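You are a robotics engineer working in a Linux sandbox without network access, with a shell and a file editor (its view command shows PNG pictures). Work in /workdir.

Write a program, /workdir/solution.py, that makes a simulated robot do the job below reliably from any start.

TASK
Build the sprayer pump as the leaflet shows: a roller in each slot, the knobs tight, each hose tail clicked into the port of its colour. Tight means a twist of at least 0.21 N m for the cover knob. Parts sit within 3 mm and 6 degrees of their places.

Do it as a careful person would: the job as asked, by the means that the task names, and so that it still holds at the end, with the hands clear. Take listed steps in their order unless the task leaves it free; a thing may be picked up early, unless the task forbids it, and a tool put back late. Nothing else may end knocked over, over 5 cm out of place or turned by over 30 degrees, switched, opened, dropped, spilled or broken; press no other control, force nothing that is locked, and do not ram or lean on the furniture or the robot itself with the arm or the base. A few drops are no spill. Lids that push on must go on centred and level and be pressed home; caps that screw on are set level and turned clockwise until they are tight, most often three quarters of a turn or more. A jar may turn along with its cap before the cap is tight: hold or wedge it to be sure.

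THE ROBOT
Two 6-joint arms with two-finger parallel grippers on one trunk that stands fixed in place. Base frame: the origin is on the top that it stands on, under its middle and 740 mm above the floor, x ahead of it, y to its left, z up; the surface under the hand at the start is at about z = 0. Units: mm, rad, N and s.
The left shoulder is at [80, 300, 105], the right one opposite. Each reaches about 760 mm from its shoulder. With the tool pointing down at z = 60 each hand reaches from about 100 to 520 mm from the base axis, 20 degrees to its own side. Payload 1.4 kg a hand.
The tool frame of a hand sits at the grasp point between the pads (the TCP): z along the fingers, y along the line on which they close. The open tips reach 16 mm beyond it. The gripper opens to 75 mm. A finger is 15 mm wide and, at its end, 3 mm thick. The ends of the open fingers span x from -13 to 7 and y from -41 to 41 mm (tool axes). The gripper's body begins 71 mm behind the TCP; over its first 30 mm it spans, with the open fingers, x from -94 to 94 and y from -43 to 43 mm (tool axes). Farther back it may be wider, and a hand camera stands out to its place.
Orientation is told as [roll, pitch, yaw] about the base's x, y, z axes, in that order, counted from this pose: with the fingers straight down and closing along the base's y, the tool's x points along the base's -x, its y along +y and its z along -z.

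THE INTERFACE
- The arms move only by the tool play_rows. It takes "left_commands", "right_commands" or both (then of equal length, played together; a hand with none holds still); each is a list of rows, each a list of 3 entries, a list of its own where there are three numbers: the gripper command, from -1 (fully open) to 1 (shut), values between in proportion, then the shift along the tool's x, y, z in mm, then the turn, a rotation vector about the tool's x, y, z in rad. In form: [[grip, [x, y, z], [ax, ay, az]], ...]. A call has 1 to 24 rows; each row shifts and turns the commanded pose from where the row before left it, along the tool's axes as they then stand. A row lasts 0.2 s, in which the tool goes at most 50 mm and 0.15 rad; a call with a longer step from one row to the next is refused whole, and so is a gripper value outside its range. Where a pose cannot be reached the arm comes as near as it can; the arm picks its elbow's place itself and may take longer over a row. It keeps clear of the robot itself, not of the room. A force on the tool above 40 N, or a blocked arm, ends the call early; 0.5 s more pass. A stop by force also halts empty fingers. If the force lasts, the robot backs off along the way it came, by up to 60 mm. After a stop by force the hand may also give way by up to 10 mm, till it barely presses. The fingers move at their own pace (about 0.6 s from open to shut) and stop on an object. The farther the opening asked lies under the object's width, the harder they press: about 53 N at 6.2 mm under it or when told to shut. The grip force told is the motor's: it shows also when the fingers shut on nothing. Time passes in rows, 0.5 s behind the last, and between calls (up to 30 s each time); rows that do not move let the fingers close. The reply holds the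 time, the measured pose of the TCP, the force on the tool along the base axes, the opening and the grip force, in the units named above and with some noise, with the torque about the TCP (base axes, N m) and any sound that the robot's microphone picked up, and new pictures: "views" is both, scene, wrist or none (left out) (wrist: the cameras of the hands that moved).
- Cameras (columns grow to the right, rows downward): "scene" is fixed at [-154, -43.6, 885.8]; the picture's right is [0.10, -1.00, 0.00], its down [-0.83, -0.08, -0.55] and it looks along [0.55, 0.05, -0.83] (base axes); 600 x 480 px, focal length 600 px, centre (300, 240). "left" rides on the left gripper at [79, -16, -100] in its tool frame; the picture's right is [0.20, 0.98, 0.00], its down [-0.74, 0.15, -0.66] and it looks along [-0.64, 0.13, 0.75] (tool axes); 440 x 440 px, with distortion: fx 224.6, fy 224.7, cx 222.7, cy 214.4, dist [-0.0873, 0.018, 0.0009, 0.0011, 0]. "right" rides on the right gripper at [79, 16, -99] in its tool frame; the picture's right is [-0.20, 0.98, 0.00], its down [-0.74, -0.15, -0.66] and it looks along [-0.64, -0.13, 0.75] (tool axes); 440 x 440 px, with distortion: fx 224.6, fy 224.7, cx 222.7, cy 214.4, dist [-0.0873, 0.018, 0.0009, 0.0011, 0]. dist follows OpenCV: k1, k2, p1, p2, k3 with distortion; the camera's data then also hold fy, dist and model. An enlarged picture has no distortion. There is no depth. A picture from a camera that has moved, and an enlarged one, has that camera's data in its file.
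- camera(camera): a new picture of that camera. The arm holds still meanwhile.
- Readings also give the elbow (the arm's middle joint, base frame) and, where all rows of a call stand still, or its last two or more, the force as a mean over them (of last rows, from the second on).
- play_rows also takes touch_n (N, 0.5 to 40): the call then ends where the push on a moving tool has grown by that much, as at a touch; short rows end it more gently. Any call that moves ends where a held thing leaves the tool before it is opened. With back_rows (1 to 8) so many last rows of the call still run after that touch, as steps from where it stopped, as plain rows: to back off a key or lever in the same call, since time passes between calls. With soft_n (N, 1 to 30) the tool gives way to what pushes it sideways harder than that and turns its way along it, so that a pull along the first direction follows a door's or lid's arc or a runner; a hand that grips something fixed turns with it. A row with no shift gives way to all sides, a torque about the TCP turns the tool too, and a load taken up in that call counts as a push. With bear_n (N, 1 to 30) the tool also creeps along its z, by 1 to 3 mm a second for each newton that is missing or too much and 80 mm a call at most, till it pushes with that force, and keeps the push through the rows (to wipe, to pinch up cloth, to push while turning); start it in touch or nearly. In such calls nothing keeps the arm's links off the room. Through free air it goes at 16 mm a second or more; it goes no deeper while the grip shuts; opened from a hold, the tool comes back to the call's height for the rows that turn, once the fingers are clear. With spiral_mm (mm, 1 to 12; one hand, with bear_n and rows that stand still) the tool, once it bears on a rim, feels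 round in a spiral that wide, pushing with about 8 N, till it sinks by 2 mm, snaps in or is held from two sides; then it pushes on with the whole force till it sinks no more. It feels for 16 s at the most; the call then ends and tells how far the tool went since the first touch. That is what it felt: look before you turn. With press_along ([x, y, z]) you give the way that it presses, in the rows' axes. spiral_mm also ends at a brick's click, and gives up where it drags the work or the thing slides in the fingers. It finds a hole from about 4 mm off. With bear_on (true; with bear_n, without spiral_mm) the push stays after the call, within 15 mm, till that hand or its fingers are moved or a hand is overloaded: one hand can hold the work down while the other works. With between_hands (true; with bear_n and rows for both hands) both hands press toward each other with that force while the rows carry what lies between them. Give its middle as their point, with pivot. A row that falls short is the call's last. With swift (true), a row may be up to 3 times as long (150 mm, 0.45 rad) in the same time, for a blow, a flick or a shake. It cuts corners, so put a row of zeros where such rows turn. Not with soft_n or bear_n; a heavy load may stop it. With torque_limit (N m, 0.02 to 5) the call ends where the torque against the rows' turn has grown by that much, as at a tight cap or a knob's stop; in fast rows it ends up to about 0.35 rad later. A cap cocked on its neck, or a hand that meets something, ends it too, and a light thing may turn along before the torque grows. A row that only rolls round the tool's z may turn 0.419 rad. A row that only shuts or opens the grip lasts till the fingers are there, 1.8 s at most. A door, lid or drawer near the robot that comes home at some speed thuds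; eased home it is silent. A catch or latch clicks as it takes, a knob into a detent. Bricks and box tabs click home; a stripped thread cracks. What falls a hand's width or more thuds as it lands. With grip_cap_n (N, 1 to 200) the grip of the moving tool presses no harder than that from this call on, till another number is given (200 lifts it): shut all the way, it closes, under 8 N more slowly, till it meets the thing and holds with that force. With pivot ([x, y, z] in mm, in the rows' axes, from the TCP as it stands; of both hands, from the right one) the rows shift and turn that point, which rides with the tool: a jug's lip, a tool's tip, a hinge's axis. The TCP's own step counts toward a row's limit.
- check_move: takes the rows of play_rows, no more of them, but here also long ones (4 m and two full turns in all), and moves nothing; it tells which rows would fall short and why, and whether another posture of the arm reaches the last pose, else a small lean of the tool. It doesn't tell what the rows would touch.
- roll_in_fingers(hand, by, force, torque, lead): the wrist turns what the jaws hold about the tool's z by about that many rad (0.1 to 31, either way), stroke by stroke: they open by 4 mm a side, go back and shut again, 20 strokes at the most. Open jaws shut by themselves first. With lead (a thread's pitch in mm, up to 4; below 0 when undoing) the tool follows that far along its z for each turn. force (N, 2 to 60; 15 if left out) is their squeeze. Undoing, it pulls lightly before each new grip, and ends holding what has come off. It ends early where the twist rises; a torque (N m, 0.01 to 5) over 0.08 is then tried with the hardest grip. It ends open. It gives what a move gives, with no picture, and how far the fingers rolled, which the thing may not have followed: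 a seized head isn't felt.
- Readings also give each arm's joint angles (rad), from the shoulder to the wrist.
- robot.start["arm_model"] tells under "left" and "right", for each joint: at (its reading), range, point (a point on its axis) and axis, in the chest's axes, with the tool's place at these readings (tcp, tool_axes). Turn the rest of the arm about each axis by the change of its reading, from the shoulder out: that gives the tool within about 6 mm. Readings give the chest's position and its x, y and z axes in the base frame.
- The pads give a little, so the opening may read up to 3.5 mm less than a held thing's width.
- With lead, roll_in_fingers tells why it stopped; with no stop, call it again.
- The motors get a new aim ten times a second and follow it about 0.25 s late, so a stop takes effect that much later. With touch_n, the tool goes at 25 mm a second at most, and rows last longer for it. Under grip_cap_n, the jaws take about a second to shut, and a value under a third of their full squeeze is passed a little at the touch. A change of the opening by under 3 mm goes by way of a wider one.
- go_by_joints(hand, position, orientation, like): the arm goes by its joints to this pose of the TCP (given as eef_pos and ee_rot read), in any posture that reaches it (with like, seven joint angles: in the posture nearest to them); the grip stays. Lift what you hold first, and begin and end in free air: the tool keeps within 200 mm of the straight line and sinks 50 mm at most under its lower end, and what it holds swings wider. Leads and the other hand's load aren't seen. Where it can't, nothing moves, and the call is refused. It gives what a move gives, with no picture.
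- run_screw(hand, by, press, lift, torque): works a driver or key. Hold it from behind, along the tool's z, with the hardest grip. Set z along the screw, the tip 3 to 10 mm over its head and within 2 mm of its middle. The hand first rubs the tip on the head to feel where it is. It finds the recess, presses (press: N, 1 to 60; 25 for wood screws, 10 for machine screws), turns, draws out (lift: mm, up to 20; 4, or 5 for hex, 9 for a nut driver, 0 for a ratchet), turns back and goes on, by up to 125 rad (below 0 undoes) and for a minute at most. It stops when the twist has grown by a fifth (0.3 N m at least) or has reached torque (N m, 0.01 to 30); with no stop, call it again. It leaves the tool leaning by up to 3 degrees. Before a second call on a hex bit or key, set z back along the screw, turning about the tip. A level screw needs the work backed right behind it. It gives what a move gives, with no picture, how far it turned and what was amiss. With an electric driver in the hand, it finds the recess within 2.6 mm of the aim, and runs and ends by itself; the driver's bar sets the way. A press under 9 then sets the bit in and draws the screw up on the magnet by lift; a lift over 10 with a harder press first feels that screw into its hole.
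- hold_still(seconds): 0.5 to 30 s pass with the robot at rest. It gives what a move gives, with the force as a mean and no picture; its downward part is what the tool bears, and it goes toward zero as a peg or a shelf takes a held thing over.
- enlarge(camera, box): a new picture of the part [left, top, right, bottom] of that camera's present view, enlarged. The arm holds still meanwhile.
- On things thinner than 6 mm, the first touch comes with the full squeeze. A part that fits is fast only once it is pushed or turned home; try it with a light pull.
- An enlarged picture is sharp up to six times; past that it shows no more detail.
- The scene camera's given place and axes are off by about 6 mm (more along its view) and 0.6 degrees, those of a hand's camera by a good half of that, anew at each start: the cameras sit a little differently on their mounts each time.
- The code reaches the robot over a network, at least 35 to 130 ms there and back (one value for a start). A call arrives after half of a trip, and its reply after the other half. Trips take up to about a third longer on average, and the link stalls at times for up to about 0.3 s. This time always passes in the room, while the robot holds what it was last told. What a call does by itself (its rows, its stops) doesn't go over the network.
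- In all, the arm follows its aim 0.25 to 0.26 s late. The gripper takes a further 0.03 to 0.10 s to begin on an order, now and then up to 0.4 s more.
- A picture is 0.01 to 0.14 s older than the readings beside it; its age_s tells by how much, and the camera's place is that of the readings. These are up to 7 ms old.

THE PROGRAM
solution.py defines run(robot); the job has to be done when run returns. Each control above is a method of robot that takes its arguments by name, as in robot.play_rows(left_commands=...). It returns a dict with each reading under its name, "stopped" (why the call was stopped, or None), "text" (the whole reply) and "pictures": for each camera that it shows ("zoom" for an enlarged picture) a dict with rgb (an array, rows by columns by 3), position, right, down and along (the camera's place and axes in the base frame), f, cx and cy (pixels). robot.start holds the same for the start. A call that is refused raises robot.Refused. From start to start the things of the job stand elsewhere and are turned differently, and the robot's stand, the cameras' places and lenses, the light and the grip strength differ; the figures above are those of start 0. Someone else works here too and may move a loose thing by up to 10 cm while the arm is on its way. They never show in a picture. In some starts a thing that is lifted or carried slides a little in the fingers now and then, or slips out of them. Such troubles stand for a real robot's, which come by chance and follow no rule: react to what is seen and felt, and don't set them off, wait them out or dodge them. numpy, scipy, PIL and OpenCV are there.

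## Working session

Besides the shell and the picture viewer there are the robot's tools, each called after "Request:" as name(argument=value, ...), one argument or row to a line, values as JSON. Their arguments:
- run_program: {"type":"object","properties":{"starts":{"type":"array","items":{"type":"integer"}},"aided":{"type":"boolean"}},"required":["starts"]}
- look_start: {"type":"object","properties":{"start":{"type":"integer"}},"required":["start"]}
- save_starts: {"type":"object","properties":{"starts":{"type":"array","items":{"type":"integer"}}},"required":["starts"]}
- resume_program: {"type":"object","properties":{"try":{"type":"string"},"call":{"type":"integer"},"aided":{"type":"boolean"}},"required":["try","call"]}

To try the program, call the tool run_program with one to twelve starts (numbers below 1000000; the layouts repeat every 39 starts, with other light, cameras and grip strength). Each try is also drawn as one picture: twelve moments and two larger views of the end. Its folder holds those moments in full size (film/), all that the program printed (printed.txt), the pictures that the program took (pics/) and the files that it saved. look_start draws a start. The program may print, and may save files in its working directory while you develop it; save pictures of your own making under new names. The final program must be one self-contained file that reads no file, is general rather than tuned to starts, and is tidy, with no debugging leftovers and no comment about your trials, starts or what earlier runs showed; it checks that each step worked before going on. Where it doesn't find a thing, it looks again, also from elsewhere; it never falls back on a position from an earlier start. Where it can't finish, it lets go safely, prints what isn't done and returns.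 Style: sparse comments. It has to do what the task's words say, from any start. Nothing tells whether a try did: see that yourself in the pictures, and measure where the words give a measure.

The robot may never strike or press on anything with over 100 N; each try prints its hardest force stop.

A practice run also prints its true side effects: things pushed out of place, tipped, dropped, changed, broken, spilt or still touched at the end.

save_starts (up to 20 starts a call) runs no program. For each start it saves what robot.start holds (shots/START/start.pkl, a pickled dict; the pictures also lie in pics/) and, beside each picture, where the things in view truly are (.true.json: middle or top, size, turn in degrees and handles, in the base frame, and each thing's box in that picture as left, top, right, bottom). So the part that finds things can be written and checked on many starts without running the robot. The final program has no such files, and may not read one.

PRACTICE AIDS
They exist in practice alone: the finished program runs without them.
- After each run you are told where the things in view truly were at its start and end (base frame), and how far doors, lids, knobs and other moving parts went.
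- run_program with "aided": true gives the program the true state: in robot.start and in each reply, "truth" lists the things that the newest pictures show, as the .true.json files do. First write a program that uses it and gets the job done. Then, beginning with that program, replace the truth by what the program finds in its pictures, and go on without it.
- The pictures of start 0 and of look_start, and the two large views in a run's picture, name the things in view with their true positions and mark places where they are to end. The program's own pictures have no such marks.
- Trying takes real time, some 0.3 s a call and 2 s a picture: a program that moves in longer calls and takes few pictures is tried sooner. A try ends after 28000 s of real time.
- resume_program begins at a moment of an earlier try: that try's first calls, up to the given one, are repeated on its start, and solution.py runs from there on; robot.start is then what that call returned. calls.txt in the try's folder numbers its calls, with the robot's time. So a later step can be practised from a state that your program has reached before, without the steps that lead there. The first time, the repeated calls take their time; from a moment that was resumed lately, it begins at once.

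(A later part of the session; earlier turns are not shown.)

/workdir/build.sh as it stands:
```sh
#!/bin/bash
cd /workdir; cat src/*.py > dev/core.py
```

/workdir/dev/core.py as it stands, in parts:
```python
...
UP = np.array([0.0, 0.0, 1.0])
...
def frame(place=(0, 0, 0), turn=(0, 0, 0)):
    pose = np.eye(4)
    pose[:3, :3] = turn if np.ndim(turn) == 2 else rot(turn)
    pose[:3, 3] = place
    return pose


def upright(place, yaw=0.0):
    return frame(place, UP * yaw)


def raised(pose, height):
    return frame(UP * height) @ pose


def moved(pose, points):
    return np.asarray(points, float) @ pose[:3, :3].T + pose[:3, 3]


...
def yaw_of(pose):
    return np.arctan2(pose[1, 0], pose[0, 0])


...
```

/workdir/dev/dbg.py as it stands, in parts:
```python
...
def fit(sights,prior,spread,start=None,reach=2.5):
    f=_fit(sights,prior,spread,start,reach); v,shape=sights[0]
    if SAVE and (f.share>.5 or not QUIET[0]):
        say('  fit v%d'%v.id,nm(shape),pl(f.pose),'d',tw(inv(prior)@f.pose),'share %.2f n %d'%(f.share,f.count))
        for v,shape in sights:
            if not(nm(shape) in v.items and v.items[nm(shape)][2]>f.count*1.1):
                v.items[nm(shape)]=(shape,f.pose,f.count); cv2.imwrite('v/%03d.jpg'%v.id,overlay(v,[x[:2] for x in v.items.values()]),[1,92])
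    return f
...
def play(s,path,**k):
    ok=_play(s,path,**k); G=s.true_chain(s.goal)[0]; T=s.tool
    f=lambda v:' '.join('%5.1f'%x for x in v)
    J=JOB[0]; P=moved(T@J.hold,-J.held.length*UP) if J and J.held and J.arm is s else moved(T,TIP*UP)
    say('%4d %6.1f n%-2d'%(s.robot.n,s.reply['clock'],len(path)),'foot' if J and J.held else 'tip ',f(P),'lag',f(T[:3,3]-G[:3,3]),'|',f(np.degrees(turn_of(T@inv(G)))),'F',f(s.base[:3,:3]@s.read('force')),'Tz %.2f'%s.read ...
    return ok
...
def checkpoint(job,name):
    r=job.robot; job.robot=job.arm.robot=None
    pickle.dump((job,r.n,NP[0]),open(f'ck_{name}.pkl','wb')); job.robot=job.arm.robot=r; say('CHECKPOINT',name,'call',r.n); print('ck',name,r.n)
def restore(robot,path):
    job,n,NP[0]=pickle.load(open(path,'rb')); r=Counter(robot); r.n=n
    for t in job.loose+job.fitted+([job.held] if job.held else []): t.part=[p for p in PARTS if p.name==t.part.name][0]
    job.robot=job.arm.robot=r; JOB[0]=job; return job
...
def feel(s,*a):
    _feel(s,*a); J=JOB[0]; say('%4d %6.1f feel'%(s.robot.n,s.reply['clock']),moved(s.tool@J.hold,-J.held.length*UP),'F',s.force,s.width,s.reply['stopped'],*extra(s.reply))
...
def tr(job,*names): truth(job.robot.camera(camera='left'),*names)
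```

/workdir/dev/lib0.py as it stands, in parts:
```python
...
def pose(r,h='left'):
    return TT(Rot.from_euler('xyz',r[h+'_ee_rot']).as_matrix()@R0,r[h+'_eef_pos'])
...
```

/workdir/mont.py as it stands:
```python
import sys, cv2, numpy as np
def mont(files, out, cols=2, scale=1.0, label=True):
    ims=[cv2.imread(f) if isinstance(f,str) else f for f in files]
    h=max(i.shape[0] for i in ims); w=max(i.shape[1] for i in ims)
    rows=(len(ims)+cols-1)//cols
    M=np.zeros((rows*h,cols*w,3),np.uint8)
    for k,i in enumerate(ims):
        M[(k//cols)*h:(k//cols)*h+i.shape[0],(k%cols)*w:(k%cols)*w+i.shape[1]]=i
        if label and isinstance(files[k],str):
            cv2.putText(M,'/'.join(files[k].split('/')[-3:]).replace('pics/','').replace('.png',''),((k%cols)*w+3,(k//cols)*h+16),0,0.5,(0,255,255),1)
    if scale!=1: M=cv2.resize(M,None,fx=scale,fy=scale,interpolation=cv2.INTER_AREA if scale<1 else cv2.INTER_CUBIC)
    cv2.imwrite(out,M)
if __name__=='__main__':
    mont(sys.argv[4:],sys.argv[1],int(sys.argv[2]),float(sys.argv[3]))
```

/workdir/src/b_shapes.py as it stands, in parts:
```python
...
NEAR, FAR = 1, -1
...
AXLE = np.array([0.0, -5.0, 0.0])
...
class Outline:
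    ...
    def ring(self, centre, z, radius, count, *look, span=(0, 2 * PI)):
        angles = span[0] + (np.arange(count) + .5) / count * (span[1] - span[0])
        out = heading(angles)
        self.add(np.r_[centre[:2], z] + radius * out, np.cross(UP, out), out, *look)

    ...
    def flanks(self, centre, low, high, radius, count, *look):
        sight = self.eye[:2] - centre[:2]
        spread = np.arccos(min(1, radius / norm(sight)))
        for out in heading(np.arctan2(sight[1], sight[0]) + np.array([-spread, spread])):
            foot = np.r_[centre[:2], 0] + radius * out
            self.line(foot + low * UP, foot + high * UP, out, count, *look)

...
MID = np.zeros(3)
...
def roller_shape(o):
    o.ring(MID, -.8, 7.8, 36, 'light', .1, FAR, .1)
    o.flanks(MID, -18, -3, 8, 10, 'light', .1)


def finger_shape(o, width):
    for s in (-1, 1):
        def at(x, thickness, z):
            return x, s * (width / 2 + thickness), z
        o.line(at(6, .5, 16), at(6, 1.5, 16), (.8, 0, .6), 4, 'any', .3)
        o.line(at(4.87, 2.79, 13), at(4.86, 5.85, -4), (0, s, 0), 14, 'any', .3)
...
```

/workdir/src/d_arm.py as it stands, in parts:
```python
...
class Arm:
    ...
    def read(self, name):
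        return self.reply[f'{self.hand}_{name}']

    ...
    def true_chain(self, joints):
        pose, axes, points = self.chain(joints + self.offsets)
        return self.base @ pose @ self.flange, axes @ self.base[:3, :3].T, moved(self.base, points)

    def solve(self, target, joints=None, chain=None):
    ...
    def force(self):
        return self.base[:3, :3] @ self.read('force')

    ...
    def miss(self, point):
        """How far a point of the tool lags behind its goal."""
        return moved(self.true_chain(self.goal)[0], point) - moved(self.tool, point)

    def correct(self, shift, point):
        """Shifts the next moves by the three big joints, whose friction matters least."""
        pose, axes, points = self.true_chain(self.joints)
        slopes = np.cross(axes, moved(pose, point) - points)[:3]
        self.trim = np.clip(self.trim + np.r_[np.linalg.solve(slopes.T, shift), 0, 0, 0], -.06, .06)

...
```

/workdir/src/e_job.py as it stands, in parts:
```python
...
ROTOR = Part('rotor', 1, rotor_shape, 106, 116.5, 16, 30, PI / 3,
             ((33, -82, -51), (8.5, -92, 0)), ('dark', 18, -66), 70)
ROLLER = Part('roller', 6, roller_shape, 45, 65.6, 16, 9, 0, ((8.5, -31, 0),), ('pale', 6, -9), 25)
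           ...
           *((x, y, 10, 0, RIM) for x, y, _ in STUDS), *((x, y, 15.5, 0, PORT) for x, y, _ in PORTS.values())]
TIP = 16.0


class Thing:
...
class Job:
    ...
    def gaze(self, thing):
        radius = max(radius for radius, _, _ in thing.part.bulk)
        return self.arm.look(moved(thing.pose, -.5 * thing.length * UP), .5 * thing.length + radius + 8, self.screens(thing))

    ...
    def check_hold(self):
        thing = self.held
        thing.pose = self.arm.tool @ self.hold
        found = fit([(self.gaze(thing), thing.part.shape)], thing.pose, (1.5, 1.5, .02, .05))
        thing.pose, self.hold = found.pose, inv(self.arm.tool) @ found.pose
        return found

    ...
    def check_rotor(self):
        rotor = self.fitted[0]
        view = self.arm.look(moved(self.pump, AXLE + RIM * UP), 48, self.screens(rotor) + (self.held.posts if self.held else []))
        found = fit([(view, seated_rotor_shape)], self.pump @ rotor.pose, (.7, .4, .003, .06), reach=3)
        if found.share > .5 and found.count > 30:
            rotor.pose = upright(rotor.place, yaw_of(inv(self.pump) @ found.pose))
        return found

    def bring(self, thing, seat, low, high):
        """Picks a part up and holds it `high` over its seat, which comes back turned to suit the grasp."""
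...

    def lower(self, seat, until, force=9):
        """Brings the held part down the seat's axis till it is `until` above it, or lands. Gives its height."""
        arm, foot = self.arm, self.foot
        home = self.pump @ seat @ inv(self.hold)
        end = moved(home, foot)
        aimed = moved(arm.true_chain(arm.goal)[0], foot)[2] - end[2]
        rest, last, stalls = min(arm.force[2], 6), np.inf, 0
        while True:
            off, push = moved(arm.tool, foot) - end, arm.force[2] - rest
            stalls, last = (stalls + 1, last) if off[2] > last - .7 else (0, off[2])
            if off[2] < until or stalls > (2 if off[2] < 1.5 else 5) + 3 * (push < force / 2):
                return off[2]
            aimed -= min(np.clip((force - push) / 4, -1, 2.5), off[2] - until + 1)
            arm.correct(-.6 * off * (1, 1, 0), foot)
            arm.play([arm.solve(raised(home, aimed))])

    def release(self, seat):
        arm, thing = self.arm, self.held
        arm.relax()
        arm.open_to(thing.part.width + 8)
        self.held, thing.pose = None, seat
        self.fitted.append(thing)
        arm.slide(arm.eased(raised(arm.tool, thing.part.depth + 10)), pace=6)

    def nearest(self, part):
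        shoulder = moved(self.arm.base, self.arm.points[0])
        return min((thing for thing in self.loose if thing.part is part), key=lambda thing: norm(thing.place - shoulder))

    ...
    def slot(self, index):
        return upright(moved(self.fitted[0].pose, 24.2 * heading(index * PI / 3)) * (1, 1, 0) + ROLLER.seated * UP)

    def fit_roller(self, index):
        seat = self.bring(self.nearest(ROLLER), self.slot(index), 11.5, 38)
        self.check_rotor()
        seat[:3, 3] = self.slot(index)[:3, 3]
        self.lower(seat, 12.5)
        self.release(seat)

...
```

```bash
cd /workdir && cat dev/dbg.py dev/last.sh
```

```text
"""dev hooks: logging, overlays, checkpoints"""
import sys, os, pickle, time, copy, numpy as np, cv2
sys.path.insert(0,'/workdir/dev')
import core; from core import *
np.set_printoptions(suppress=True,precision=2,linewidth=200)
LOG=None; NP=[0]; SAVE=True; QUIET=[False]; JOB=[None]
def say(*a):
    global LOG
    if LOG is None: LOG=open('dbg.txt','a')
    print(*a,file=LOG,flush=True)
class Counter:
    def __init__(s,r): s.r=r; s.n=0; s.start=r.start; s.Refused=r.Refused
    def __getattr__(s,k):
        f=getattr(s.r,k)
        def g(**kw):
            s.n+=1; return f(**kw)
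        return g
def tw(T):
    t=twist_of(T); return '[%.2f %.2f %.2f | %.2f %.2f %.2f]'%(*t[:3],*np.degrees(t[3:]))
def pl(T):
    return '(%.2f %.2f %.2f yaw %.1f lean %.2f %.2f)'%(*T[:3,3],np.degrees(yaw_of(T)),*np.degrees(T[:2,2]))
def overlay(view,items,s=1):
    im=getattr(view,'raw',view.rgb); im=cv2.resize(np.clip(im[...,::-1],0,255).astype(np.uint8),None,fx=s,fy=s,interpolation=cv2.INTER_CUBIC)
    for shape,pose in items:
        rows=view.outline(shape,pose)
        if not len(rows): continue
        u=view.project(moved(pose,rows[:,:3])); u=u[sample(view.free,u[None])[0]>.5] 
        pts,pix,n,_=view.match(shape,pose,3); g=view.project(moved(pose,pts)); g=g[np.abs(((g-pix)*n).sum(1))<1]
        for U,c in((u,(255,0,255)),(g,(0,255,255))):
            for p in U*s-.5: cv2.circle(im,(int(p[0]*8),int(p[1]*8)),6,c,-1,cv2.LINE_AA,3)
    return im
_vi=core.View.__init__
def vi(s,picture,*a,**k):
    _vi(s,picture,*a,**k); s.raw=picture['rgb']; s.pic=picture; s.args=(a,k); NP[0]+=1; s.id=NP[0]; s.items={}
    if SAVE:
        os.makedirs('v',exist_ok=True); pickle.dump((picture,a,k),open('v/%03d.pkl'%s.id,'wb')); cv2.imwrite('v/%03d.jpg'%s.id,s.raw[...,::-1])
core.View.__init__=vi
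_fit=core.fit
def nm(shape): return getattr(shape,'func',shape).__qualname__.split('_shape')[0]
def fit(sights,prior,spread,start=None,reach=2.5):
    f=_fit(sights,prior,spread,start,reach); v,shape=sights[0]
    if SAVE and (f.share>.5 or not QUIET[0]):
        say('  fit v%d'%v.id,nm(shape),pl(f.pose),'d',tw(inv(prior)@f.pose),'share %.2f n %d'%(f.share,f.count))
        for v,shape in sights:
            if not(nm(shape) in v.items and v.items[nm(shape)][2]>f.count*1.1):
                v.items[nm(shape)]=(shape,f.pose,f.count); cv2.imwrite('v/%03d.jpg'%v.id,overlay(v,[x[:2] for x in v.items.values()]),[1,92])
    return f
core.fit=fit
import re
def extra(r): return [l for l in r['text'].split('\n') if not re.match(r'(left|right)_(eef_pos|ee_rot|force|mean force|torque|grip_width|grip_force|joint angles|elbow):|chest|clock|(left|right) joints allow',l)]
_play=core.Arm.play
def play(s,path,**k):
    ok=_play(s,path,**k); G=s.true_chain(s.goal)[0]; T=s.tool
    f=lambda v:' '.join('%5.1f'%x for x in v)
    J=JOB[0]; P=moved(T@J.hold,-J.held.length*UP) if J and J.held and J.arm is s else moved(T,TIP*UP)
    say('%4d %6.1f n%-2d'%(s.robot.n,s.reply['clock'],len(path)),'foot' if J and J.held else 'tip ',f(P),'lag',f(T[:3,3]-G[:3,3]),'|',f(np.degrees(turn_of(T@inv(G)))),'F',f(s.base[:3,:3]@s.read('force')),'Tz %.2f'%s.read('torque')[2],'s0 %.1f'%s.side[0],'w',s.width,s.read('grip_force'),'' if ok else 'STOP',*extra(s.reply),k or '')
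    return ok
core.Arm.play=play
_cal=core.Arm.calibrate
def cal(s,S):
    r=_cal(s,S); say('  cal',len(S),'rms',r.std(0)*np.repeat([.4,.115],3),'off',np.degrees(s.offsets),'back',np.degrees(s.backlash),'flange',tw(s.flange),'pump in base',pl(inv(s.base))); s.S=S; return r
core.Arm.calibrate=cal
def checkpoint(job,name):
    r=job.robot; job.robot=job.arm.robot=None
    pickle.dump((job,r.n,NP[0]),open(f'ck_{name}.pkl','wb')); job.robot=job.arm.robot=r; say('CHECKPOINT',name,'call',r.n); print('ck',name,r.n)
def restore(robot,path):
    job,n,NP[0]=pickle.load(open(path,'rb')); r=Counter(robot); r.n=n
    for t in job.loose+job.fitted+([job.held] if job.held else []): t.part=[p for p in PARTS if p.name==t.part.name][0]
    job.robot=job.arm.robot=r; JOB[0]=job; return job
TP=inv(upright((364.6,45.4,0),np.radians(-135)))
def truth(r,*names):
    for t in r.get('truth',[]) if isinstance(r.get('truth'),list) else r.get('truth',{}).get('things',[]):
        if any(n in t['name'] for n in names): say('   T',t['name'],moved(TP,t['centre']).round(1),'yaw',round(t['yaw']+135,1),'tilt',t['tilt'],t['foot_top_z'])

def quiet(name):
    f=getattr(core.Job,name)
    def g(*a,**k):
        QUIET[0]=True
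        try: return f(*a,**k)
        finally: QUIET[0]=False
    setattr(core.Job,name,g)
quiet('spot')

_ji=core.Job.__init__
def ji(s,r): _ji(s,r); JOB[0]=s
core.Job.__init__=ji
_feel=core.Arm.feel
def feel(s,*a):
    _feel(s,*a); J=JOB[0]; say('%4d %6.1f feel'%(s.robot.n,s.reply['clock']),moved(s.tool@J.hold,-J.held.length*UP),'F',s.force,s.width,s.reply['stopped'],*extra(s.reply))
core.Arm.feel=feel
_look=core.Arm.look
def look(s,*a,**k):
    m=s.motors; v=_look(s,*a,**k)
    if VERB[0]: say('     look dq told',1e3*(m-s.motors),'angles',1e3*(s.angles-s.motors))
    return v
core.Arm.look=look; VERB=[0]
def first(job,part): return [t for t in job.loose if t.part is part][0]

_plan=core.Job.plan
def plan(s,thing,seat,rise):
    t=time.process_time(); g,e=_plan(s,thing,seat,rise); T=e@g; b=s.arm.bearing
    say('PLAN',thing.part.name,pl(thing.pose),'->',pl(e),'tilt %.2f'%np.arccos(-g[2,2]),'swing %.2f %.2f'%tuple(wrap(yaw_of(P@g@frame(MID,DOWNWARD))-b(P[:3,3])) for P in(thing.pose,e)),'room %.1f'%clearance(T,thing.part.width+8,s.posts(thing)),'cpu %.1f'%(time.process_time()-t)); s.grasp=g
    return g,e
core.Job.plan=plan
_ch=core.Job.check_hold
def ch(s):
    f=_ch(s); say('  hold (tool frame) top',s.hold[:3,3],'foot',s.foot,'vs plan',tw(s.grasp@s.hold)); return f
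core.Job.check_hold=ch
def tr(job,*names): truth(job.robot.camera(camera='left'),*names)
#!/bin/bash
cat $(ls -d /workdir/runs/* | tail -1)/dbg.txt | cut -c1-${1:-230}
```

```bash
cd /workdir && ls runs && dev/last.sh 190 | grep -A70 "CHECKPOINT roller2"
```

```text
002_start0
003_start0
004_start0
005_start0
006_start1
006_start2
006_start3
006_start4
007_start0
008_start1
008_start2
009_start1
010_start1
011_start0
011_start1
011_start5
012_start0
013_start0
014_start0
015_start0
016_start0
017_start0
018_start0
CHECKPOINT roller2 call 306
PLAN roller (-268.18 -32.18 45.00 yaw -4.6 lean 0.00 0.00) -> (12.07 15.98 77.10 yaw -75.0 lean 0.00 0.00) tilt 0.24 swing 0.01 -0.58 room 1.6 cpu 3.0
 307  357.2 n18 tip  -264.1 -33.9  85.4 lag   4.3  -2.1   0.3 |   0.1  -0.6   0.3 F   7.4  -9.1  -2.7 Tz 0.06 s0 -1.0 w 38.4 0.1  
  fit v72 roller (-264.25 -34.46 47.32 yaw -4.6 lean -0.45 0.09) d [1.34 -0.42 2.32 | -0.05 -0.45 -0.00] share 1.00 n 37
 309  358.4 n3  tip  -259.8 -38.7  54.4 lag   4.2  -4.1  -0.8 |  -0.3  -1.0   0.3 F  -5.5   5.4   2.1 Tz 0.06 s0 0.2 w 38.4 0.0  
 310  359.2 n1  tip  -263.6 -34.5  56.5 lag   0.6  -0.1   1.2 |   0.4  -0.3   0.3 F   7.7  -9.2  -2.7 Tz 0.03 s0 1.0 w 38.4 0.1  
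  fit v73 roller (-264.77 -34.00 47.65 yaw -4.6 lean -0.25 0.02) d [0.17 0.12 0.33 | -0.00 -0.25 0.00] share 1.00 n 37
 312  360.2 n2  tip  -262.8 -34.3  41.2 lag   1.9  -0.4   2.6 |   0.1  -0.4   0.1 F  -1.7  -0.9   2.4 Tz 0.03 s0 1.0 w 38.4 0.0  
 313  361.0 n1  tip  -264.4 -33.3  38.5 lag   0.3   0.6  -0.1 |   0.3  -0.3   0.2 F   4.7  -4.8   0.6 Tz 0.06 s0 0.6 w 38.4 0.0  
  fit v74 roller (-265.07 -34.51 47.24 yaw -4.6 lean 0.13 -0.21) d [-0.34 0.48 -0.41 | 0.20 0.14 0.00] share 1.00 n 37
 315  362.4 n3  tip  -264.9 -32.9  38.3 lag  -0.1   1.0  -0.3 |   0.3  -0.1   0.2 F   3.0  -4.9   1.4 Tz -0.01 s0 0.6 w 14.3 53.6  
 316  363.6 n3  foot -269.6 -29.3  36.7 lag  -3.6   4.3  -1.4 |   0.9   0.8   0.0 F   6.7  -6.4  -2.4 Tz 0.00 s0 -0.2 w 14.3 52.9  
  fit v75 roller (-268.22 -29.28 67.46 yaw -4.5 lean 0.95 -0.82) d [0.83 0.60 -0.18 | -0.11 0.01 0.00] share 0.67 n 10
  hold (tool frame) top [-1.38  0.33  7.71] foot [ 6.02  0.56 37.81] vs plan [0.21 -0.68 -0.62 | -0.35 0.25 -0.19]
 319  370.5 n28 foot  10.7  14.9  84.7 lag  -1.2  -1.6   1.0 |  -0.4   0.4   0.9 F   0.4   3.7   2.8 Tz 0.05 s0 1.0 w 14.3 52.6  
 320  371.2 n1  foot  12.0  15.8  82.2 lag  -0.0  -0.8  -1.5 |  -0.2   0.2   0.6 F  -1.2   5.4   2.1 Tz 0.08 s0 1.0 w 14.3 53.0  
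 321  372.4 n3  foot  12.3  14.9  71.0 lag   0.1  -1.5  -2.7 |  -0.4  -0.1   0.1 F  -0.5   9.9   3.0 Tz 0.07 s0 1.0 w 14.3 53.1  
  fit v76 roller (12.64 14.88 102.02 yaw -74.8 lean -0.14 0.30) d [0.29 0.33 0.00 | 0.04 -0.03 -0.00] share 0.18 n 2
  hold (tool frame) top [-1.2   0.22  7.69] foot [ 6.21  0.42 37.79] vs plan [0.42 -0.73 -0.65 | -0.32 0.21 -0.24]
  fit v77 pump (-0.12 -0.30 0.77 yaw 0.1 lean -0.15 0.01) d [-0.20 -1.15 -0.29 | -0.18 -0.15 0.07] share 0.63 n 167
  fit v78 seated_rotor (-0.77 -5.36 117.57 yaw 0.3 lean -0.27 -0.05) d [-0.35 -0.08 0.30 | 0.06 -0.11 0.12] share 0.57 n 59
 325  373.4 n1  foot  12.2  15.0  70.1 lag   0.5  -0.5  -1.3 |  -0.3   0.0   0.1 F   0.5  -1.7  -0.9 Tz 0.05 s0 1.0 w 14.3 52.9  
 326  374.2 n1  foot  12.0  14.9  68.3 lag   0.3  -0.5  -0.6 |  -0.4   0.1   0.0 F  -0.3   3.2   2.9 Tz 0.06 s0 0.6 w 14.3 53.1  
 327  374.9 n1  foot  12.4  16.0  66.8 lag   0.7   0.3   0.1 |  -0.1   0.1   0.1 F  -0.1   2.4   2.9 Tz 0.08 s0 0.6 w 14.3 53.3  
 328  375.7 n1  foot  11.8  15.8  63.1 lag   0.1   0.2  -1.3 |  -0.2   0.1  -0.1 F   0.5   6.0   2.7 Tz 0.06 s0 0.6 w 14.3 53.4  
 329  376.6 n1  foot  11.4  15.6  60.0 lag  -0.3   0.0  -2.0 |  -0.2   0.1  -0.1 F   1.5   6.0   0.9 Tz 0.06 s0 0.6 w 14.3 53.1  
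 330  377.4 n1  foot  11.4  15.5  59.1 lag  -0.3  -0.0  -0.4 |  -0.2   0.1  -0.1 F   0.0   5.4   2.0 Tz 0.06 s0 0.6 w 14.3 52.9  
 331  378.1 n1  foot  12.0  15.5  57.1 lag   0.2  -0.0   0.1 |  -0.3   0.1  -0.2 F   0.5   1.0   1.8 Tz -0.01 s0 1.0 w 14.3 52.8  
 332  378.9 n1  foot  11.6  16.0  55.1 lag  -0.1   0.4   0.6 |  -0.2   0.2  -0.1 F   0.0   2.5   2.8 Tz 0.05 s0 0.6 w 14.3 52.6  
 333  379.8 n1  foot  11.7  15.8  50.8 lag   0.0   0.2  -1.5 |  -0.2   0.2  -0.2 F   0.2   5.4   1.2 Tz 0.04 s0 0.6 w 14.3 52.9  
 334  380.6 n1  foot  11.4  15.9  49.8 lag  -0.3   0.3   0.1 |  -0.3   0.1  -0.2 F  -1.2   4.6   2.9 Tz 0.07 s0 1.0 w 14.3 52.5  
 335  381.3 n1  foot  12.3  15.9  46.2 lag   0.6   0.3  -1.3 |  -0.2   0.2  -0.2 F  -1.0   6.7   2.0 Tz 0.05 s0 1.0 w 14.3 53.2  
 336  382.1 n1  foot  13.0  16.0  44.9 lag   0.7   0.0  -1.3 |   0.1   0.0  -0.1 F  -1.4   3.0   0.1 Tz 0.03 s0 1.0 w 14.3 52.8  
 337  383.2 n3  foot  14.8  16.2  45.1 lag   2.5   0.2  -1.0 |   0.0   0.1  -0.3 F  -1.1   3.4   0.6 Tz -0.03 s0 1.0 w 24.5 0.1  
 338  384.6 n4  tip   16.8  19.0  86.3 lag   1.3   2.0  -0.5 |   0.5  -0.1  -0.1 F  -0.6  -3.5  -2.8 Tz -0.02 s0 1.0 w 24.5 0.1  
CHECKPOINT roller1 call 339
   T rotor [-0.7 -5.8 70. ] yaw 0.0 tilt 0 [24.0, 116.0]
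   T roller [12.7 16.1 50. ] yaw 291.0 tilt 0 [34.0, 65.0]
   T roller [-21.2  19.   73. ] yaw -19.0 tilt 60 [55.0, 90.0]
   T roller [-24.7  -5.8  50. ] yaw 37.0 tilt 0 [34.0, 65.0]
   T roller [24.7 -5.8 50. ] yaw 258.0 tilt 0 [34.0, 65.0]
   T roller [ 11.3 -27.7  50. ] yaw 220.0 tilt 0 [34.0, 65.0]
   T roller [-12. -27.  50.] yaw 75.0 tilt 0 [34.0, 65.0]
```

```bash
cd /workdir && dev/last.sh 190 | grep -B45 "CHECKPOINT roller2"; ls runs/018_start0 runs/018_start0/v | head -120
```

```text
PLAN roller (-217.08 -32.79 45.00 yaw -0.0 lean 0.00 0.00) -> (-12.28 15.86 77.10 yaw -30.0 lean 0.00 0.00) tilt 0.12 swing 0.05 0.02 room 2.2 cpu 2.5
 264  315.2 n31 tip  -214.0 -28.9  87.5 lag   3.4   3.3   2.4 |   0.8   0.1  -0.9 F   5.2  -8.4  -3.7 Tz -0.06 s0 -1.0 w 38.5 0.1  
  fit v64 roller (-213.64 -33.42 47.28 yaw -0.0 lean -0.19 0.09) d [1.70 -0.63 2.28 | -0.09 -0.19 -0.00] share 0.97 n 37
 266  316.4 n3  tip  -208.7 -35.7  56.9 lag   4.7  -2.2   1.6 |  -0.2  -0.7  -0.9 F  -0.4   0.7   2.0 Tz -0.08 s0 -1.0 w 38.5 0.1  
 267  317.2 n1  tip  -213.5 -30.9  56.0 lag   0.0   2.4   0.7 |   0.4  -0.1  -0.5 F   3.6  -3.9  -0.4 Tz -0.08 s0 -1.0 w 38.5 0.1  
 268  317.9 n1  tip  -211.9 -35.4  50.8 lag   1.6  -1.8  -4.4 |  -0.4  -0.6  -0.1 F  -6.5  10.0   2.0 Tz -0.05 s0 -1.0 w 38.5 0.1  
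 269  318.8 n1  tip  -215.2 -32.5  54.5 lag  -1.5   0.8  -0.8 |   0.5   0.1  -0.1 F  -5.6   8.1   0.9 Tz -0.05 s0 -1.0 w 38.5 0.1  
 270  319.5 n1  tip  -214.5 -34.3  55.1 lag  -0.8  -1.0  -0.1 |   0.2   0.1   0.0 F  -6.8   9.8   2.0 Tz -0.10 s0 -0.2 w 38.5 0.1  
 271  320.2 n1  tip  -214.1 -33.8  55.3 lag  -0.4  -0.5  -0.0 |   0.3   0.0   0.1 F  -0.1  -0.3  -2.9 Tz -0.08 s0 1.0 w 38.5 0.1  
  fit v65 roller (-215.30 -34.71 48.03 yaw 0.0 lean -0.26 0.05) d [0.41 -0.25 0.75 | -0.05 -0.26 0.01] share 1.00 n 38
 273  321.3 n2  tip  -212.4 -36.5  37.9 lag   2.9  -1.7  -1.1 |  -0.2  -0.3   0.1 F  -5.6   9.3   1.0 Tz -0.05 s0 -1.0 w 38.5 0.0  
 274  322.0 n1  tip  -216.0 -33.0  40.6 lag  -0.6   1.6   1.5 |   0.7   0.3   0.2 F   1.9  -1.8  -1.4 Tz -0.01 s0 -1.0 w 38.5 0.0  
 275  322.8 n1  tip  -216.0 -33.5  40.2 lag  -0.6   1.0   1.1 |   0.6   0.2   0.3 F  -5.1   6.0   1.8 Tz -0.06 s0 -1.0 w 38.5 0.0  
 276  323.5 n1  tip  -214.8 -35.3  36.9 lag   0.5  -0.7  -2.2 |   0.3   0.1   0.3 F  -5.8   9.6   1.1 Tz -0.05 s0 -1.0 w 38.5 0.1  
 277  324.3 n1  tip  -216.7 -33.2  38.9 lag  -1.3   1.3  -0.2 |   0.8   0.4   0.3 F   1.7  -2.4  -2.8 Tz -0.01 s0 -1.0 w 38.5 0.1  
 278  325.0 n1  tip  -216.3 -34.0  39.2 lag  -0.9   0.5   0.1 |   0.8   0.4   0.4 F  -6.6   9.6   1.8 Tz -0.01 s0 -0.2 w 38.5 0.1  
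 279  325.8 n1  tip  -216.4 -34.3  39.0 lag  -1.0   0.2  -0.1 |   0.7   0.4   0.5 F   0.2  -0.1  -2.8 Tz -0.08 s0 0.6 w 38.5 0.1  
  fit v66 roller (-215.68 -34.81 47.76 yaw -0.0 lean -0.30 0.05) d [-0.38 0.58 -0.27 | -0.05 -0.30 -0.01] share 1.00 n 38
 281  327.2 n3  tip  -216.2 -33.9  39.2 lag  -0.7   0.6   0.1 |   0.8   0.5   0.4 F  -2.1   2.7   0.6 Tz -0.03 s0 -0.2 w 14.6 52.7  
 282  328.4 n3  foot -217.5 -32.0  38.7 lag  -1.5   1.7  -0.1 |   0.9   0.6  -0.1 F   2.9  -3.4  -2.7 Tz -0.04 s0 -1.0 w 14.6 53.0  
  fit v67 roller (-217.23 -33.17 69.62 yaw -0.1 lean 0.74 -0.82) d [-0.09 -0.68 -0.05 | -0.15 0.07 0.00] share 0.80 n 12
  hold (tool frame) top [-0.57 -0.04  7.55] foot [ 3.54  0.09 38.28] vs plan [0.31 -0.33 -0.55 | -0.73 -0.26 -0.42]
 284  332.8 n18 foot -14.9  12.3  84.5 lag  -1.2  -2.6   2.0 |   0.1   0.2   0.7 F  -0.2  -3.6   1.5 Tz 0.07 s0 1.0 w 14.6 52.9  
 285  333.6 n1  foot -12.8  13.8  82.4 lag   0.8  -0.9  -0.0 |  -0.0   0.1   0.4 F   0.9 -10.6  -3.6 Tz -0.01 s0 1.0 w 14.6 53.1  
 286  334.5 n2  foot -12.5  11.8  69.4 lag   1.1  -2.3  -3.0 |  -0.9   0.1   0.4 F  -0.7  10.1   3.0 Tz 0.04 s0 1.0 w 14.6 52.9  
  fit v68 roller (-12.31 12.29 100.17 yaw -29.4 lean -0.21 1.20) d [0.28 -0.03 -0.25 | 0.13 -0.13 0.00] share 0.36 n 5
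  hold (tool frame) top [-0.09 -0.08  7.62] foot [ 4.05 -0.02 38.34] vs plan [0.62 -0.68 -0.66 | -0.70 -0.40 -0.37]
  fit v69 pump (0.09 0.85 1.06 yaw 0.0 lean -0.00 -0.16) d [1.26 2.08 1.13 | 0.47 0.09 -0.18] share 0.71 n 184
  fit v70 seated_rotor (-0.11 -4.94 117.87 yaw 0.1 lean 0.02 -0.21) d [-0.20 -0.46 0.33 | 0.04 0.02 -0.40] share 0.60 n 58
 290  335.6 n1  foot -10.9  17.0  67.9 lag   1.1   0.6  -2.1 |  -0.4  -0.1   0.3 F  -1.3   3.7   0.8 Tz 0.01 s0 1.0 w 14.6 52.3  
 291  336.3 n1  foot -11.3  19.0  66.7 lag   0.7   2.4  -0.8 |   0.0  -0.1   0.3 F  -0.0   3.0   1.6 Tz 0.05 s0 1.0 w 14.6 53.2  
 292  337.1 n1  foot -11.8  19.2  66.0 lag   0.2   2.3   1.0 |   0.4  -0.0   0.4 F  -1.1   8.5   8.4 Tz 0.06 s0 0.2 w 14.6 53.3  
 293  337.8 n1  foot -11.4  19.2  65.7 lag   0.6   2.0   1.6 |   0.6   0.0   0.3 F   0.7   1.1   6.2 Tz 0.09 s0 0.2 w 14.6 53.0  
 294  338.6 n1  foot -11.1  18.6  65.4 lag   1.0   1.4   2.7 |   0.8   0.0   0.3 F  -0.1   6.1  11.2 Tz 0.05 s0 -0.6 w 14.6 53.1  
 295  339.3 n1  foot -11.6  18.5  65.4 lag   0.5   1.2   2.8 |   0.9   0.1   0.4 F   1.0  -6.8   4.9 Tz 0.03 s0 -0.6 w 14.6 52.6  
 296  340.1 n1  foot -11.4  18.2  65.0 lag   0.7   0.9   4.2 |   0.9   0.1   0.4 F   0.2   5.9  14.4 Tz 0.01 s0 -0.6 w 14.6 52.4  
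 297  340.8 n1  foot -11.8  18.3  65.0 lag   0.3   0.8   3.6 |   1.1   0.1   0.4 F   0.1   6.3  12.9 Tz 0.04 s0 -1.0 w 14.6 53.1  
 298  341.6 n1  foot -11.9  18.2  65.0 lag   0.2   0.8   3.4 |   1.1   0.1   0.4 F   0.3   6.0  14.1 Tz 0.04 s0 -1.0 w 14.6 53.0  
 299  342.3 n1  foot -11.9  18.0  65.2 lag   0.2   0.5   3.1 |   1.2   0.1   0.4 F  -0.2   7.0  12.2 Tz 0.01 s0 -1.0 w 14.6 53.3  
 300  343.1 n1  foot -12.0  18.0  65.3 lag   0.2   0.5   3.2 |   1.3   0.1   0.4 F   1.8  -7.6   2.9 Tz 0.01 s0 -0.6 w 14.6 53.6  
 301  343.8 n1  foot -11.8  17.7  64.8 lag   0.4   0.1   4.9 |   1.4   0.1   0.4 F  -0.2   5.2  14.5 Tz 0.02 s0 -1.0 w 14.6 53.2  
 302  344.5 n1  foot -12.3  17.5  64.9 lag  -0.1  -0.2   4.4 |   1.5   0.2   0.5 F  -0.1   5.2  13.6 Tz -0.02 s0 -1.0 w 14.6 53.3  
 303  345.3 n1  foot -12.1  18.0  66.1 lag   0.1   0.3   1.2 |   0.3  -0.1  -0.1 F  -1.9   7.6   7.8 Tz -0.03 s0 -0.2 w 14.5 53.4  
 304  347.7 n3  foot -12.1  18.2  66.6 lag   0.2   0.5   1.7 |   0.4  -0.1  -0.0 F   0.6   0.7  -0.1 Tz -0.05 s0 0.2 w 24.4 0.1  
 305  349.0 n4  tip  -12.2  20.6 109.9 lag   0.1   1.9   1.5 |   1.0   0.2  -0.0 F   1.2 -10.4  -5.0 Tz 0.04 s0 -0.2 w 24.6 0.0  
CHECKPOINT roller2 call 306
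runs/018_start0:
calls.txt
ck_roller0.pkl
ck_roller1.pkl
ck_roller2.pkl
ck_roller3.pkl
ck_roller4.pkl
ck_roller5.pkl
ck_rotor.pkl
dbg.txt
film
film.png
pics
printed.txt
solution.py
v

runs/018_start0/v:
025.jpg
025.pkl
026.jpg
026.pkl
027.jpg
027.pkl
028.jpg
028.pkl
029.jpg
029.pkl
030.jpg
030.pkl
031.jpg
031.pkl
032.jpg
032.pkl
033.jpg
033.pkl
034.jpg
034.pkl
035.jpg
035.pkl
036.jpg
036.pkl
037.jpg
037.pkl
038.jpg
038.pkl
039.jpg
039.pkl
040.jpg
040.pkl
041.jpg
041.pkl
042.jpg
042.pkl
043.jpg
043.pkl
044.jpg
044.pkl
045.jpg
045.pkl
046.jpg
046.pkl
047.jpg
047.pkl
048.jpg
048.pkl
049.jpg
049.pkl
050.jpg
050.pkl
051.jpg
051.pkl
052.jpg
052.pkl
053.jpg
053.pkl
054.jpg
054.pkl
055.jpg
055.pkl
056.jpg
056.pkl
057.jpg
057.pkl
058.jpg
058.pkl
059.jpg
059.pkl
060.jpg
060.pkl
061.jpg
061.pkl
062.jpg
062.pkl
063.jpg
063.pkl
064.jpg
064.pkl
065.jpg
065.pkl
066.jpg
066.pkl
067.jpg
067.pkl
068.jpg
068.pkl
069.jpg
069.pkl
070.jpg
070.pkl
071.jpg
071.pkl
072.jpg
072.pkl
073.jpg
073.pkl
074.jpg
074.pkl
075.jpg
075.pkl
```

```bash
cd /workdir && python3 mont.py tmp/m.png 3 1 runs/018_start0/v/066.jpg runs/018_start0/v/067.jpg runs/018_start0/v/068.jpg runs/018_start0/v/069.jpg runs/018_start0/v/070.jpg runs/018_start0/v/078.jpg
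```

```text
(no output)
```

View /workdir/tmp/m.png

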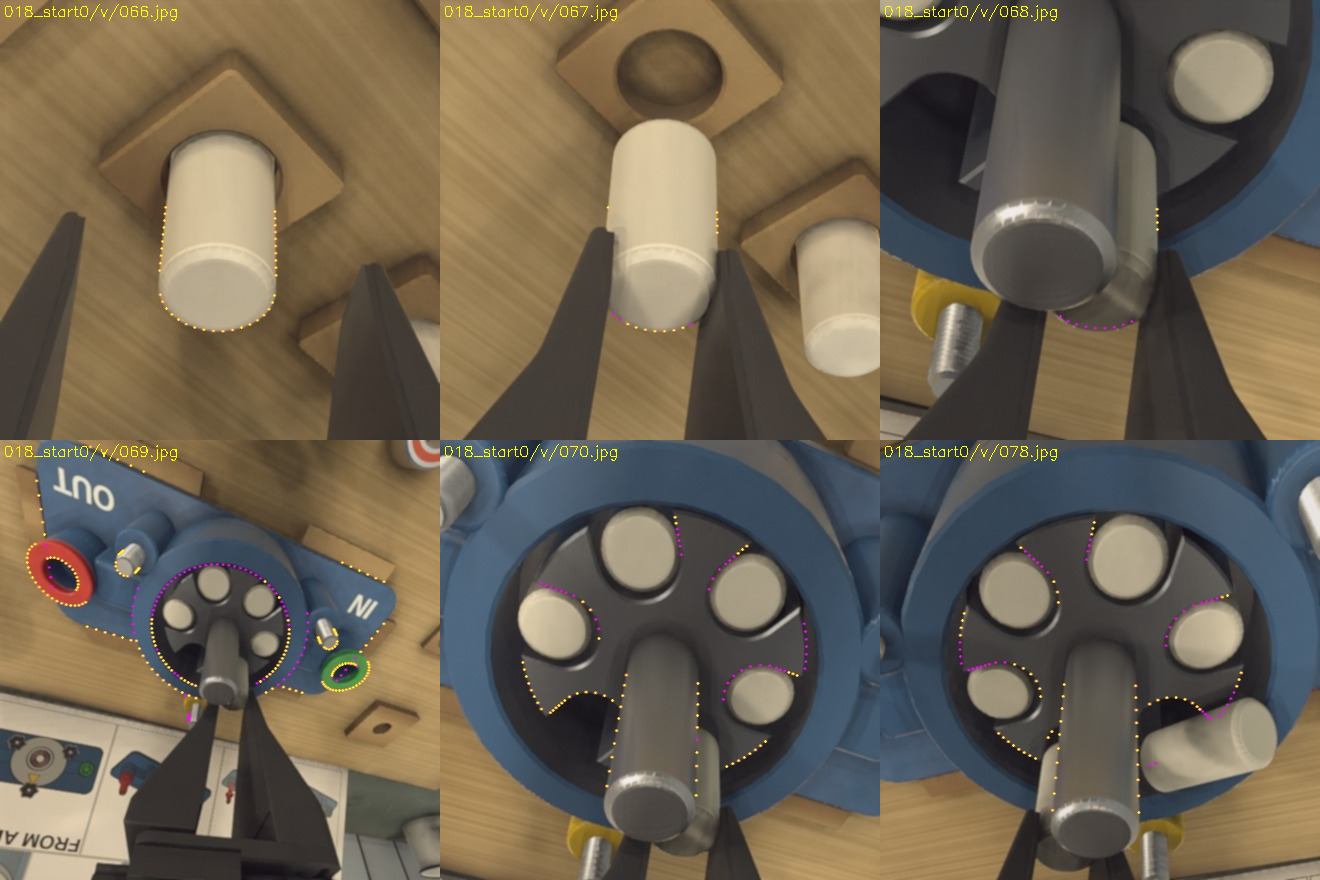

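```bash
cd /workdir && python3 - <<'E'
import re
p='src/b_shapes.py'; s=open(p).read()
s=s.replace('''    o.flanks(MID, -18, -3, 8, 10, 'light', .1)
''','''    o.flanks(MID, -18, -3, 8, 10, 'light', .1)


def whole_roller_shape(o):
    o.ring(MID, -.8, 7.8, 36, 'any', .3, FAR, .1)
    o.flanks(MID, -29, -3, 8, 18, 'any', .3)
    o.ring(MID, -30.2, 7.8, 36, 'any', .3, NEAR, .1)
''')
open(p,'w').write(s)
p='src/e_job.py'; s=open(p).read()
s=s.replace('''        found = fit([(self.gaze(thing), thing.part.shape)], thing.pose, (1.5, 1.5, .02, .05))''','''        shape = whole_roller_shape if thing.part is ROLLER else thing.part.shape
        found = fit([(self.gaze(thing), shape)], thing.pose, (1.5, 1.5, .02, .05))''')
a=s.index('    def lower('); b=s.index('    def release(')
s=s[:a]+'''    def lower(self, seat, until, gate=-9, force=9):
        """Brings the held part down the seat's axis till it is `until` above it, or lands. Gives its height."""
        arm, foot = self.arm, self.foot
        home = self.pump @ seat @ inv(self.hold)
        end = moved(home, foot)
        aimed = moved(arm.true_chain(arm.goal)[0], foot)[2] - end[2]
        rest, last, stalls, waits = min(arm.force[2], 6), np.inf, 0, 0
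        while True:
            off, push = moved(arm.tool, foot) - end, arm.force[2] - rest
            if gate + 1 < off[2] < gate + 5 and norm(off[:2]) > .7 and waits < 5:
                waits += 1
            else:
                stalls, last = (stalls + 1, last) if off[2] > last - .7 else (0, off[2])
                if off[2] < until or stalls > (2 if off[2] < 1.5 else 3) + 3 * (push < force / 2):
                    return off[2]
                aimed -= min(np.clip((force - push) / 4, -1, 2.5), off[2] - until + 1)
            arm.correct(.6 * arm.miss(foot) * (1, 1, 0), foot)
            arm.play([arm.solve(raised(home, aimed))])

    def insert(self, seat, until, gate, slack=1.5):
        """Lowers the held part through a gate, feeling for the way in if it lands."""
        arm, height = self.arm, self.lower(seat, until, gate)
        if height > max(until, 0) + slack:
            arm.feel(4, 10)
            off = moved(arm.tool, self.foot) - moved(self.pump @ seat @ inv(self.hold), self.foot)
            if off[2] < height - 1.5:
                self.pump = frame(off * (1, 1, 0)) @ self.pump
                height = self.lower(seat, until)
        return height <= max(until, 0) + slack

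'''+s[b:]
s=s.replace('''        seat = self.bring(self.nearest(ROLLER), self.slot(index), 11.5, 38)
        self.check_rotor()
        seat[:3, 3] = self.slot(index)[:3, 3]
        self.lower(seat, 12.5)
''','''        seat = self.bring(self.nearest(ROLLER), self.slot(index), 11.5, 44)
        self.check_rotor()
        seat[:3, 3] = self.slot(index)[:3, 3] + OFF[0]
        print(self.insert(seat, 12.5, 30.5))
''')
s=s.replace("TIP = 16.0\n","TIP = 16.0\nOFF = [0]\n")
s=s.replace('''            rotor.pose = upright(rotor.place, yaw_of(inv(self.pump) @ found.pose))''','''            pose = inv(self.pump) @ found.pose
            rotor.pose = upright((*pose[:2, 3], ROTOR.seated), yaw_of(pose))''')
s=s.replace('''self.pump @ rotor.pose, (.7, .4, .003, .06), reach=3)''','''self.pump @ upright(AXLE + ROTOR.seated * UP, yaw_of(rotor.pose)), (.7, .4, .003, .06), reach=3)''')
open(p,'w').write(s)
E
./build.sh
cat > solution.py <<'E'
import sys; sys.path.insert(0,'/workdir/dev')
from dbg import *
def run(robot):
    job=restore(robot,'/workdir/runs/018_start0/ck_roller0.pkl'); arm=job.arm
    OFF[0]=np.array([0,2.5,0])
    job.fit_roller(2); checkpoint(job,'roller2'); tr(job,'rotor','roller')
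    OFF[0]=np.array([-2,-2,0])
    job.fit_roller(1); checkpoint(job,'roller1')
    tr(job,'rotor','roller')
E
```

```text
(no output)
```

Request:
resume_program(
  try="018_start0",
  call=262,
  aided=true,
)

```text
start 0: the program ran to its end; ended at 411 s after 94 calls; force stops 0; side effects: none; picture: runs/019_start0/film.png
truly, at the start (base frame, mm): rotor middle [537.0, 134.0, 60.0], turned -135.0 degrees; roller middle [527.0, 258.0, 30.0], turned -135.0 degrees; roller middle [491.0, 223.0, 30.0], turned -135.0 degrees; roller middle [456.0, 187.0, 30.0], turned -135.0 degrees; roller middle [490.0, 295.0, 30.0], turned -135.0 degrees; roller middle [455.0, 260.0, 30.0], turned -135.0 degrees; roller middle [419.0, 224.0, 30.0], turned -135.0 degrees; pump cover middle [261.0, -140.0, 39.0], turned -135.0 degrees; bearing middle [329.0, 166.0, 24.0], turned -135.0 degrees; cover knob middle [202.0, -4.0, 26.0], turned -135.0 degrees; cover knob middle [158.0, -47.0, 26.0], turned -135.0 degrees; cover knob middle [114.0, -91.0, 26.0], turned -135.0 degrees; green hose tail middle [279.0, 117.0, 43.0], turned -135.0 degrees; red hose tail middle [237.0, 74.0, 43.0], turned -135.0 degrees; lid middle [315.0, -428.0, 173.0], turned -135.0 degrees; spray can middle [315.0, -428.0, 89.0], turned -135.0 degrees
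truly, at the end (base frame, mm): rotor middle [361.0, 50.0, 70.0], turned -134.0 degrees; roller middle [368.0, 26.0, 50.0], turned 156.0 degrees; roller middle [393.0, 42.0, 50.0], turned -179.0 degrees; roller middle [378.0, 67.0, 50.0], turned -97.0 degrees; roller middle [343.0, 32.0, 50.0], turned 127.0 degrees; roller middle [336.0, 56.0, 50.0], turned 83.0 degrees; roller middle [355.0, 74.0, 50.0], turned -56.0 degrees; pump cover middle [261.0, -140.0, 39.0], turned -135.0 degrees; bearing middle [329.0, 166.0, 24.0], turned -135.0 degrees; cover knob middle [202.0, -4.0, 26.0], turned -135.0 degrees; cover knob middle [158.0, -47.0, 26.0], turned -135.0 degrees; cover knob middle [114.0, -91.0, 26.0], turned -135.0 degrees; green hose tail middle [279.0, 117.0, 43.0], turned -135.0 degrees; red hose tail middle [237.0, 74.0, 43.0], turned -135.0 degrees; pump body middle [370.0, 40.0, 49.0], turned -135.0 degrees; sprayer pump board middle [357.0, 53.0, 15.0], turned -135.0 degrees
False
ck roller2 304
True
ck roller1 355
```

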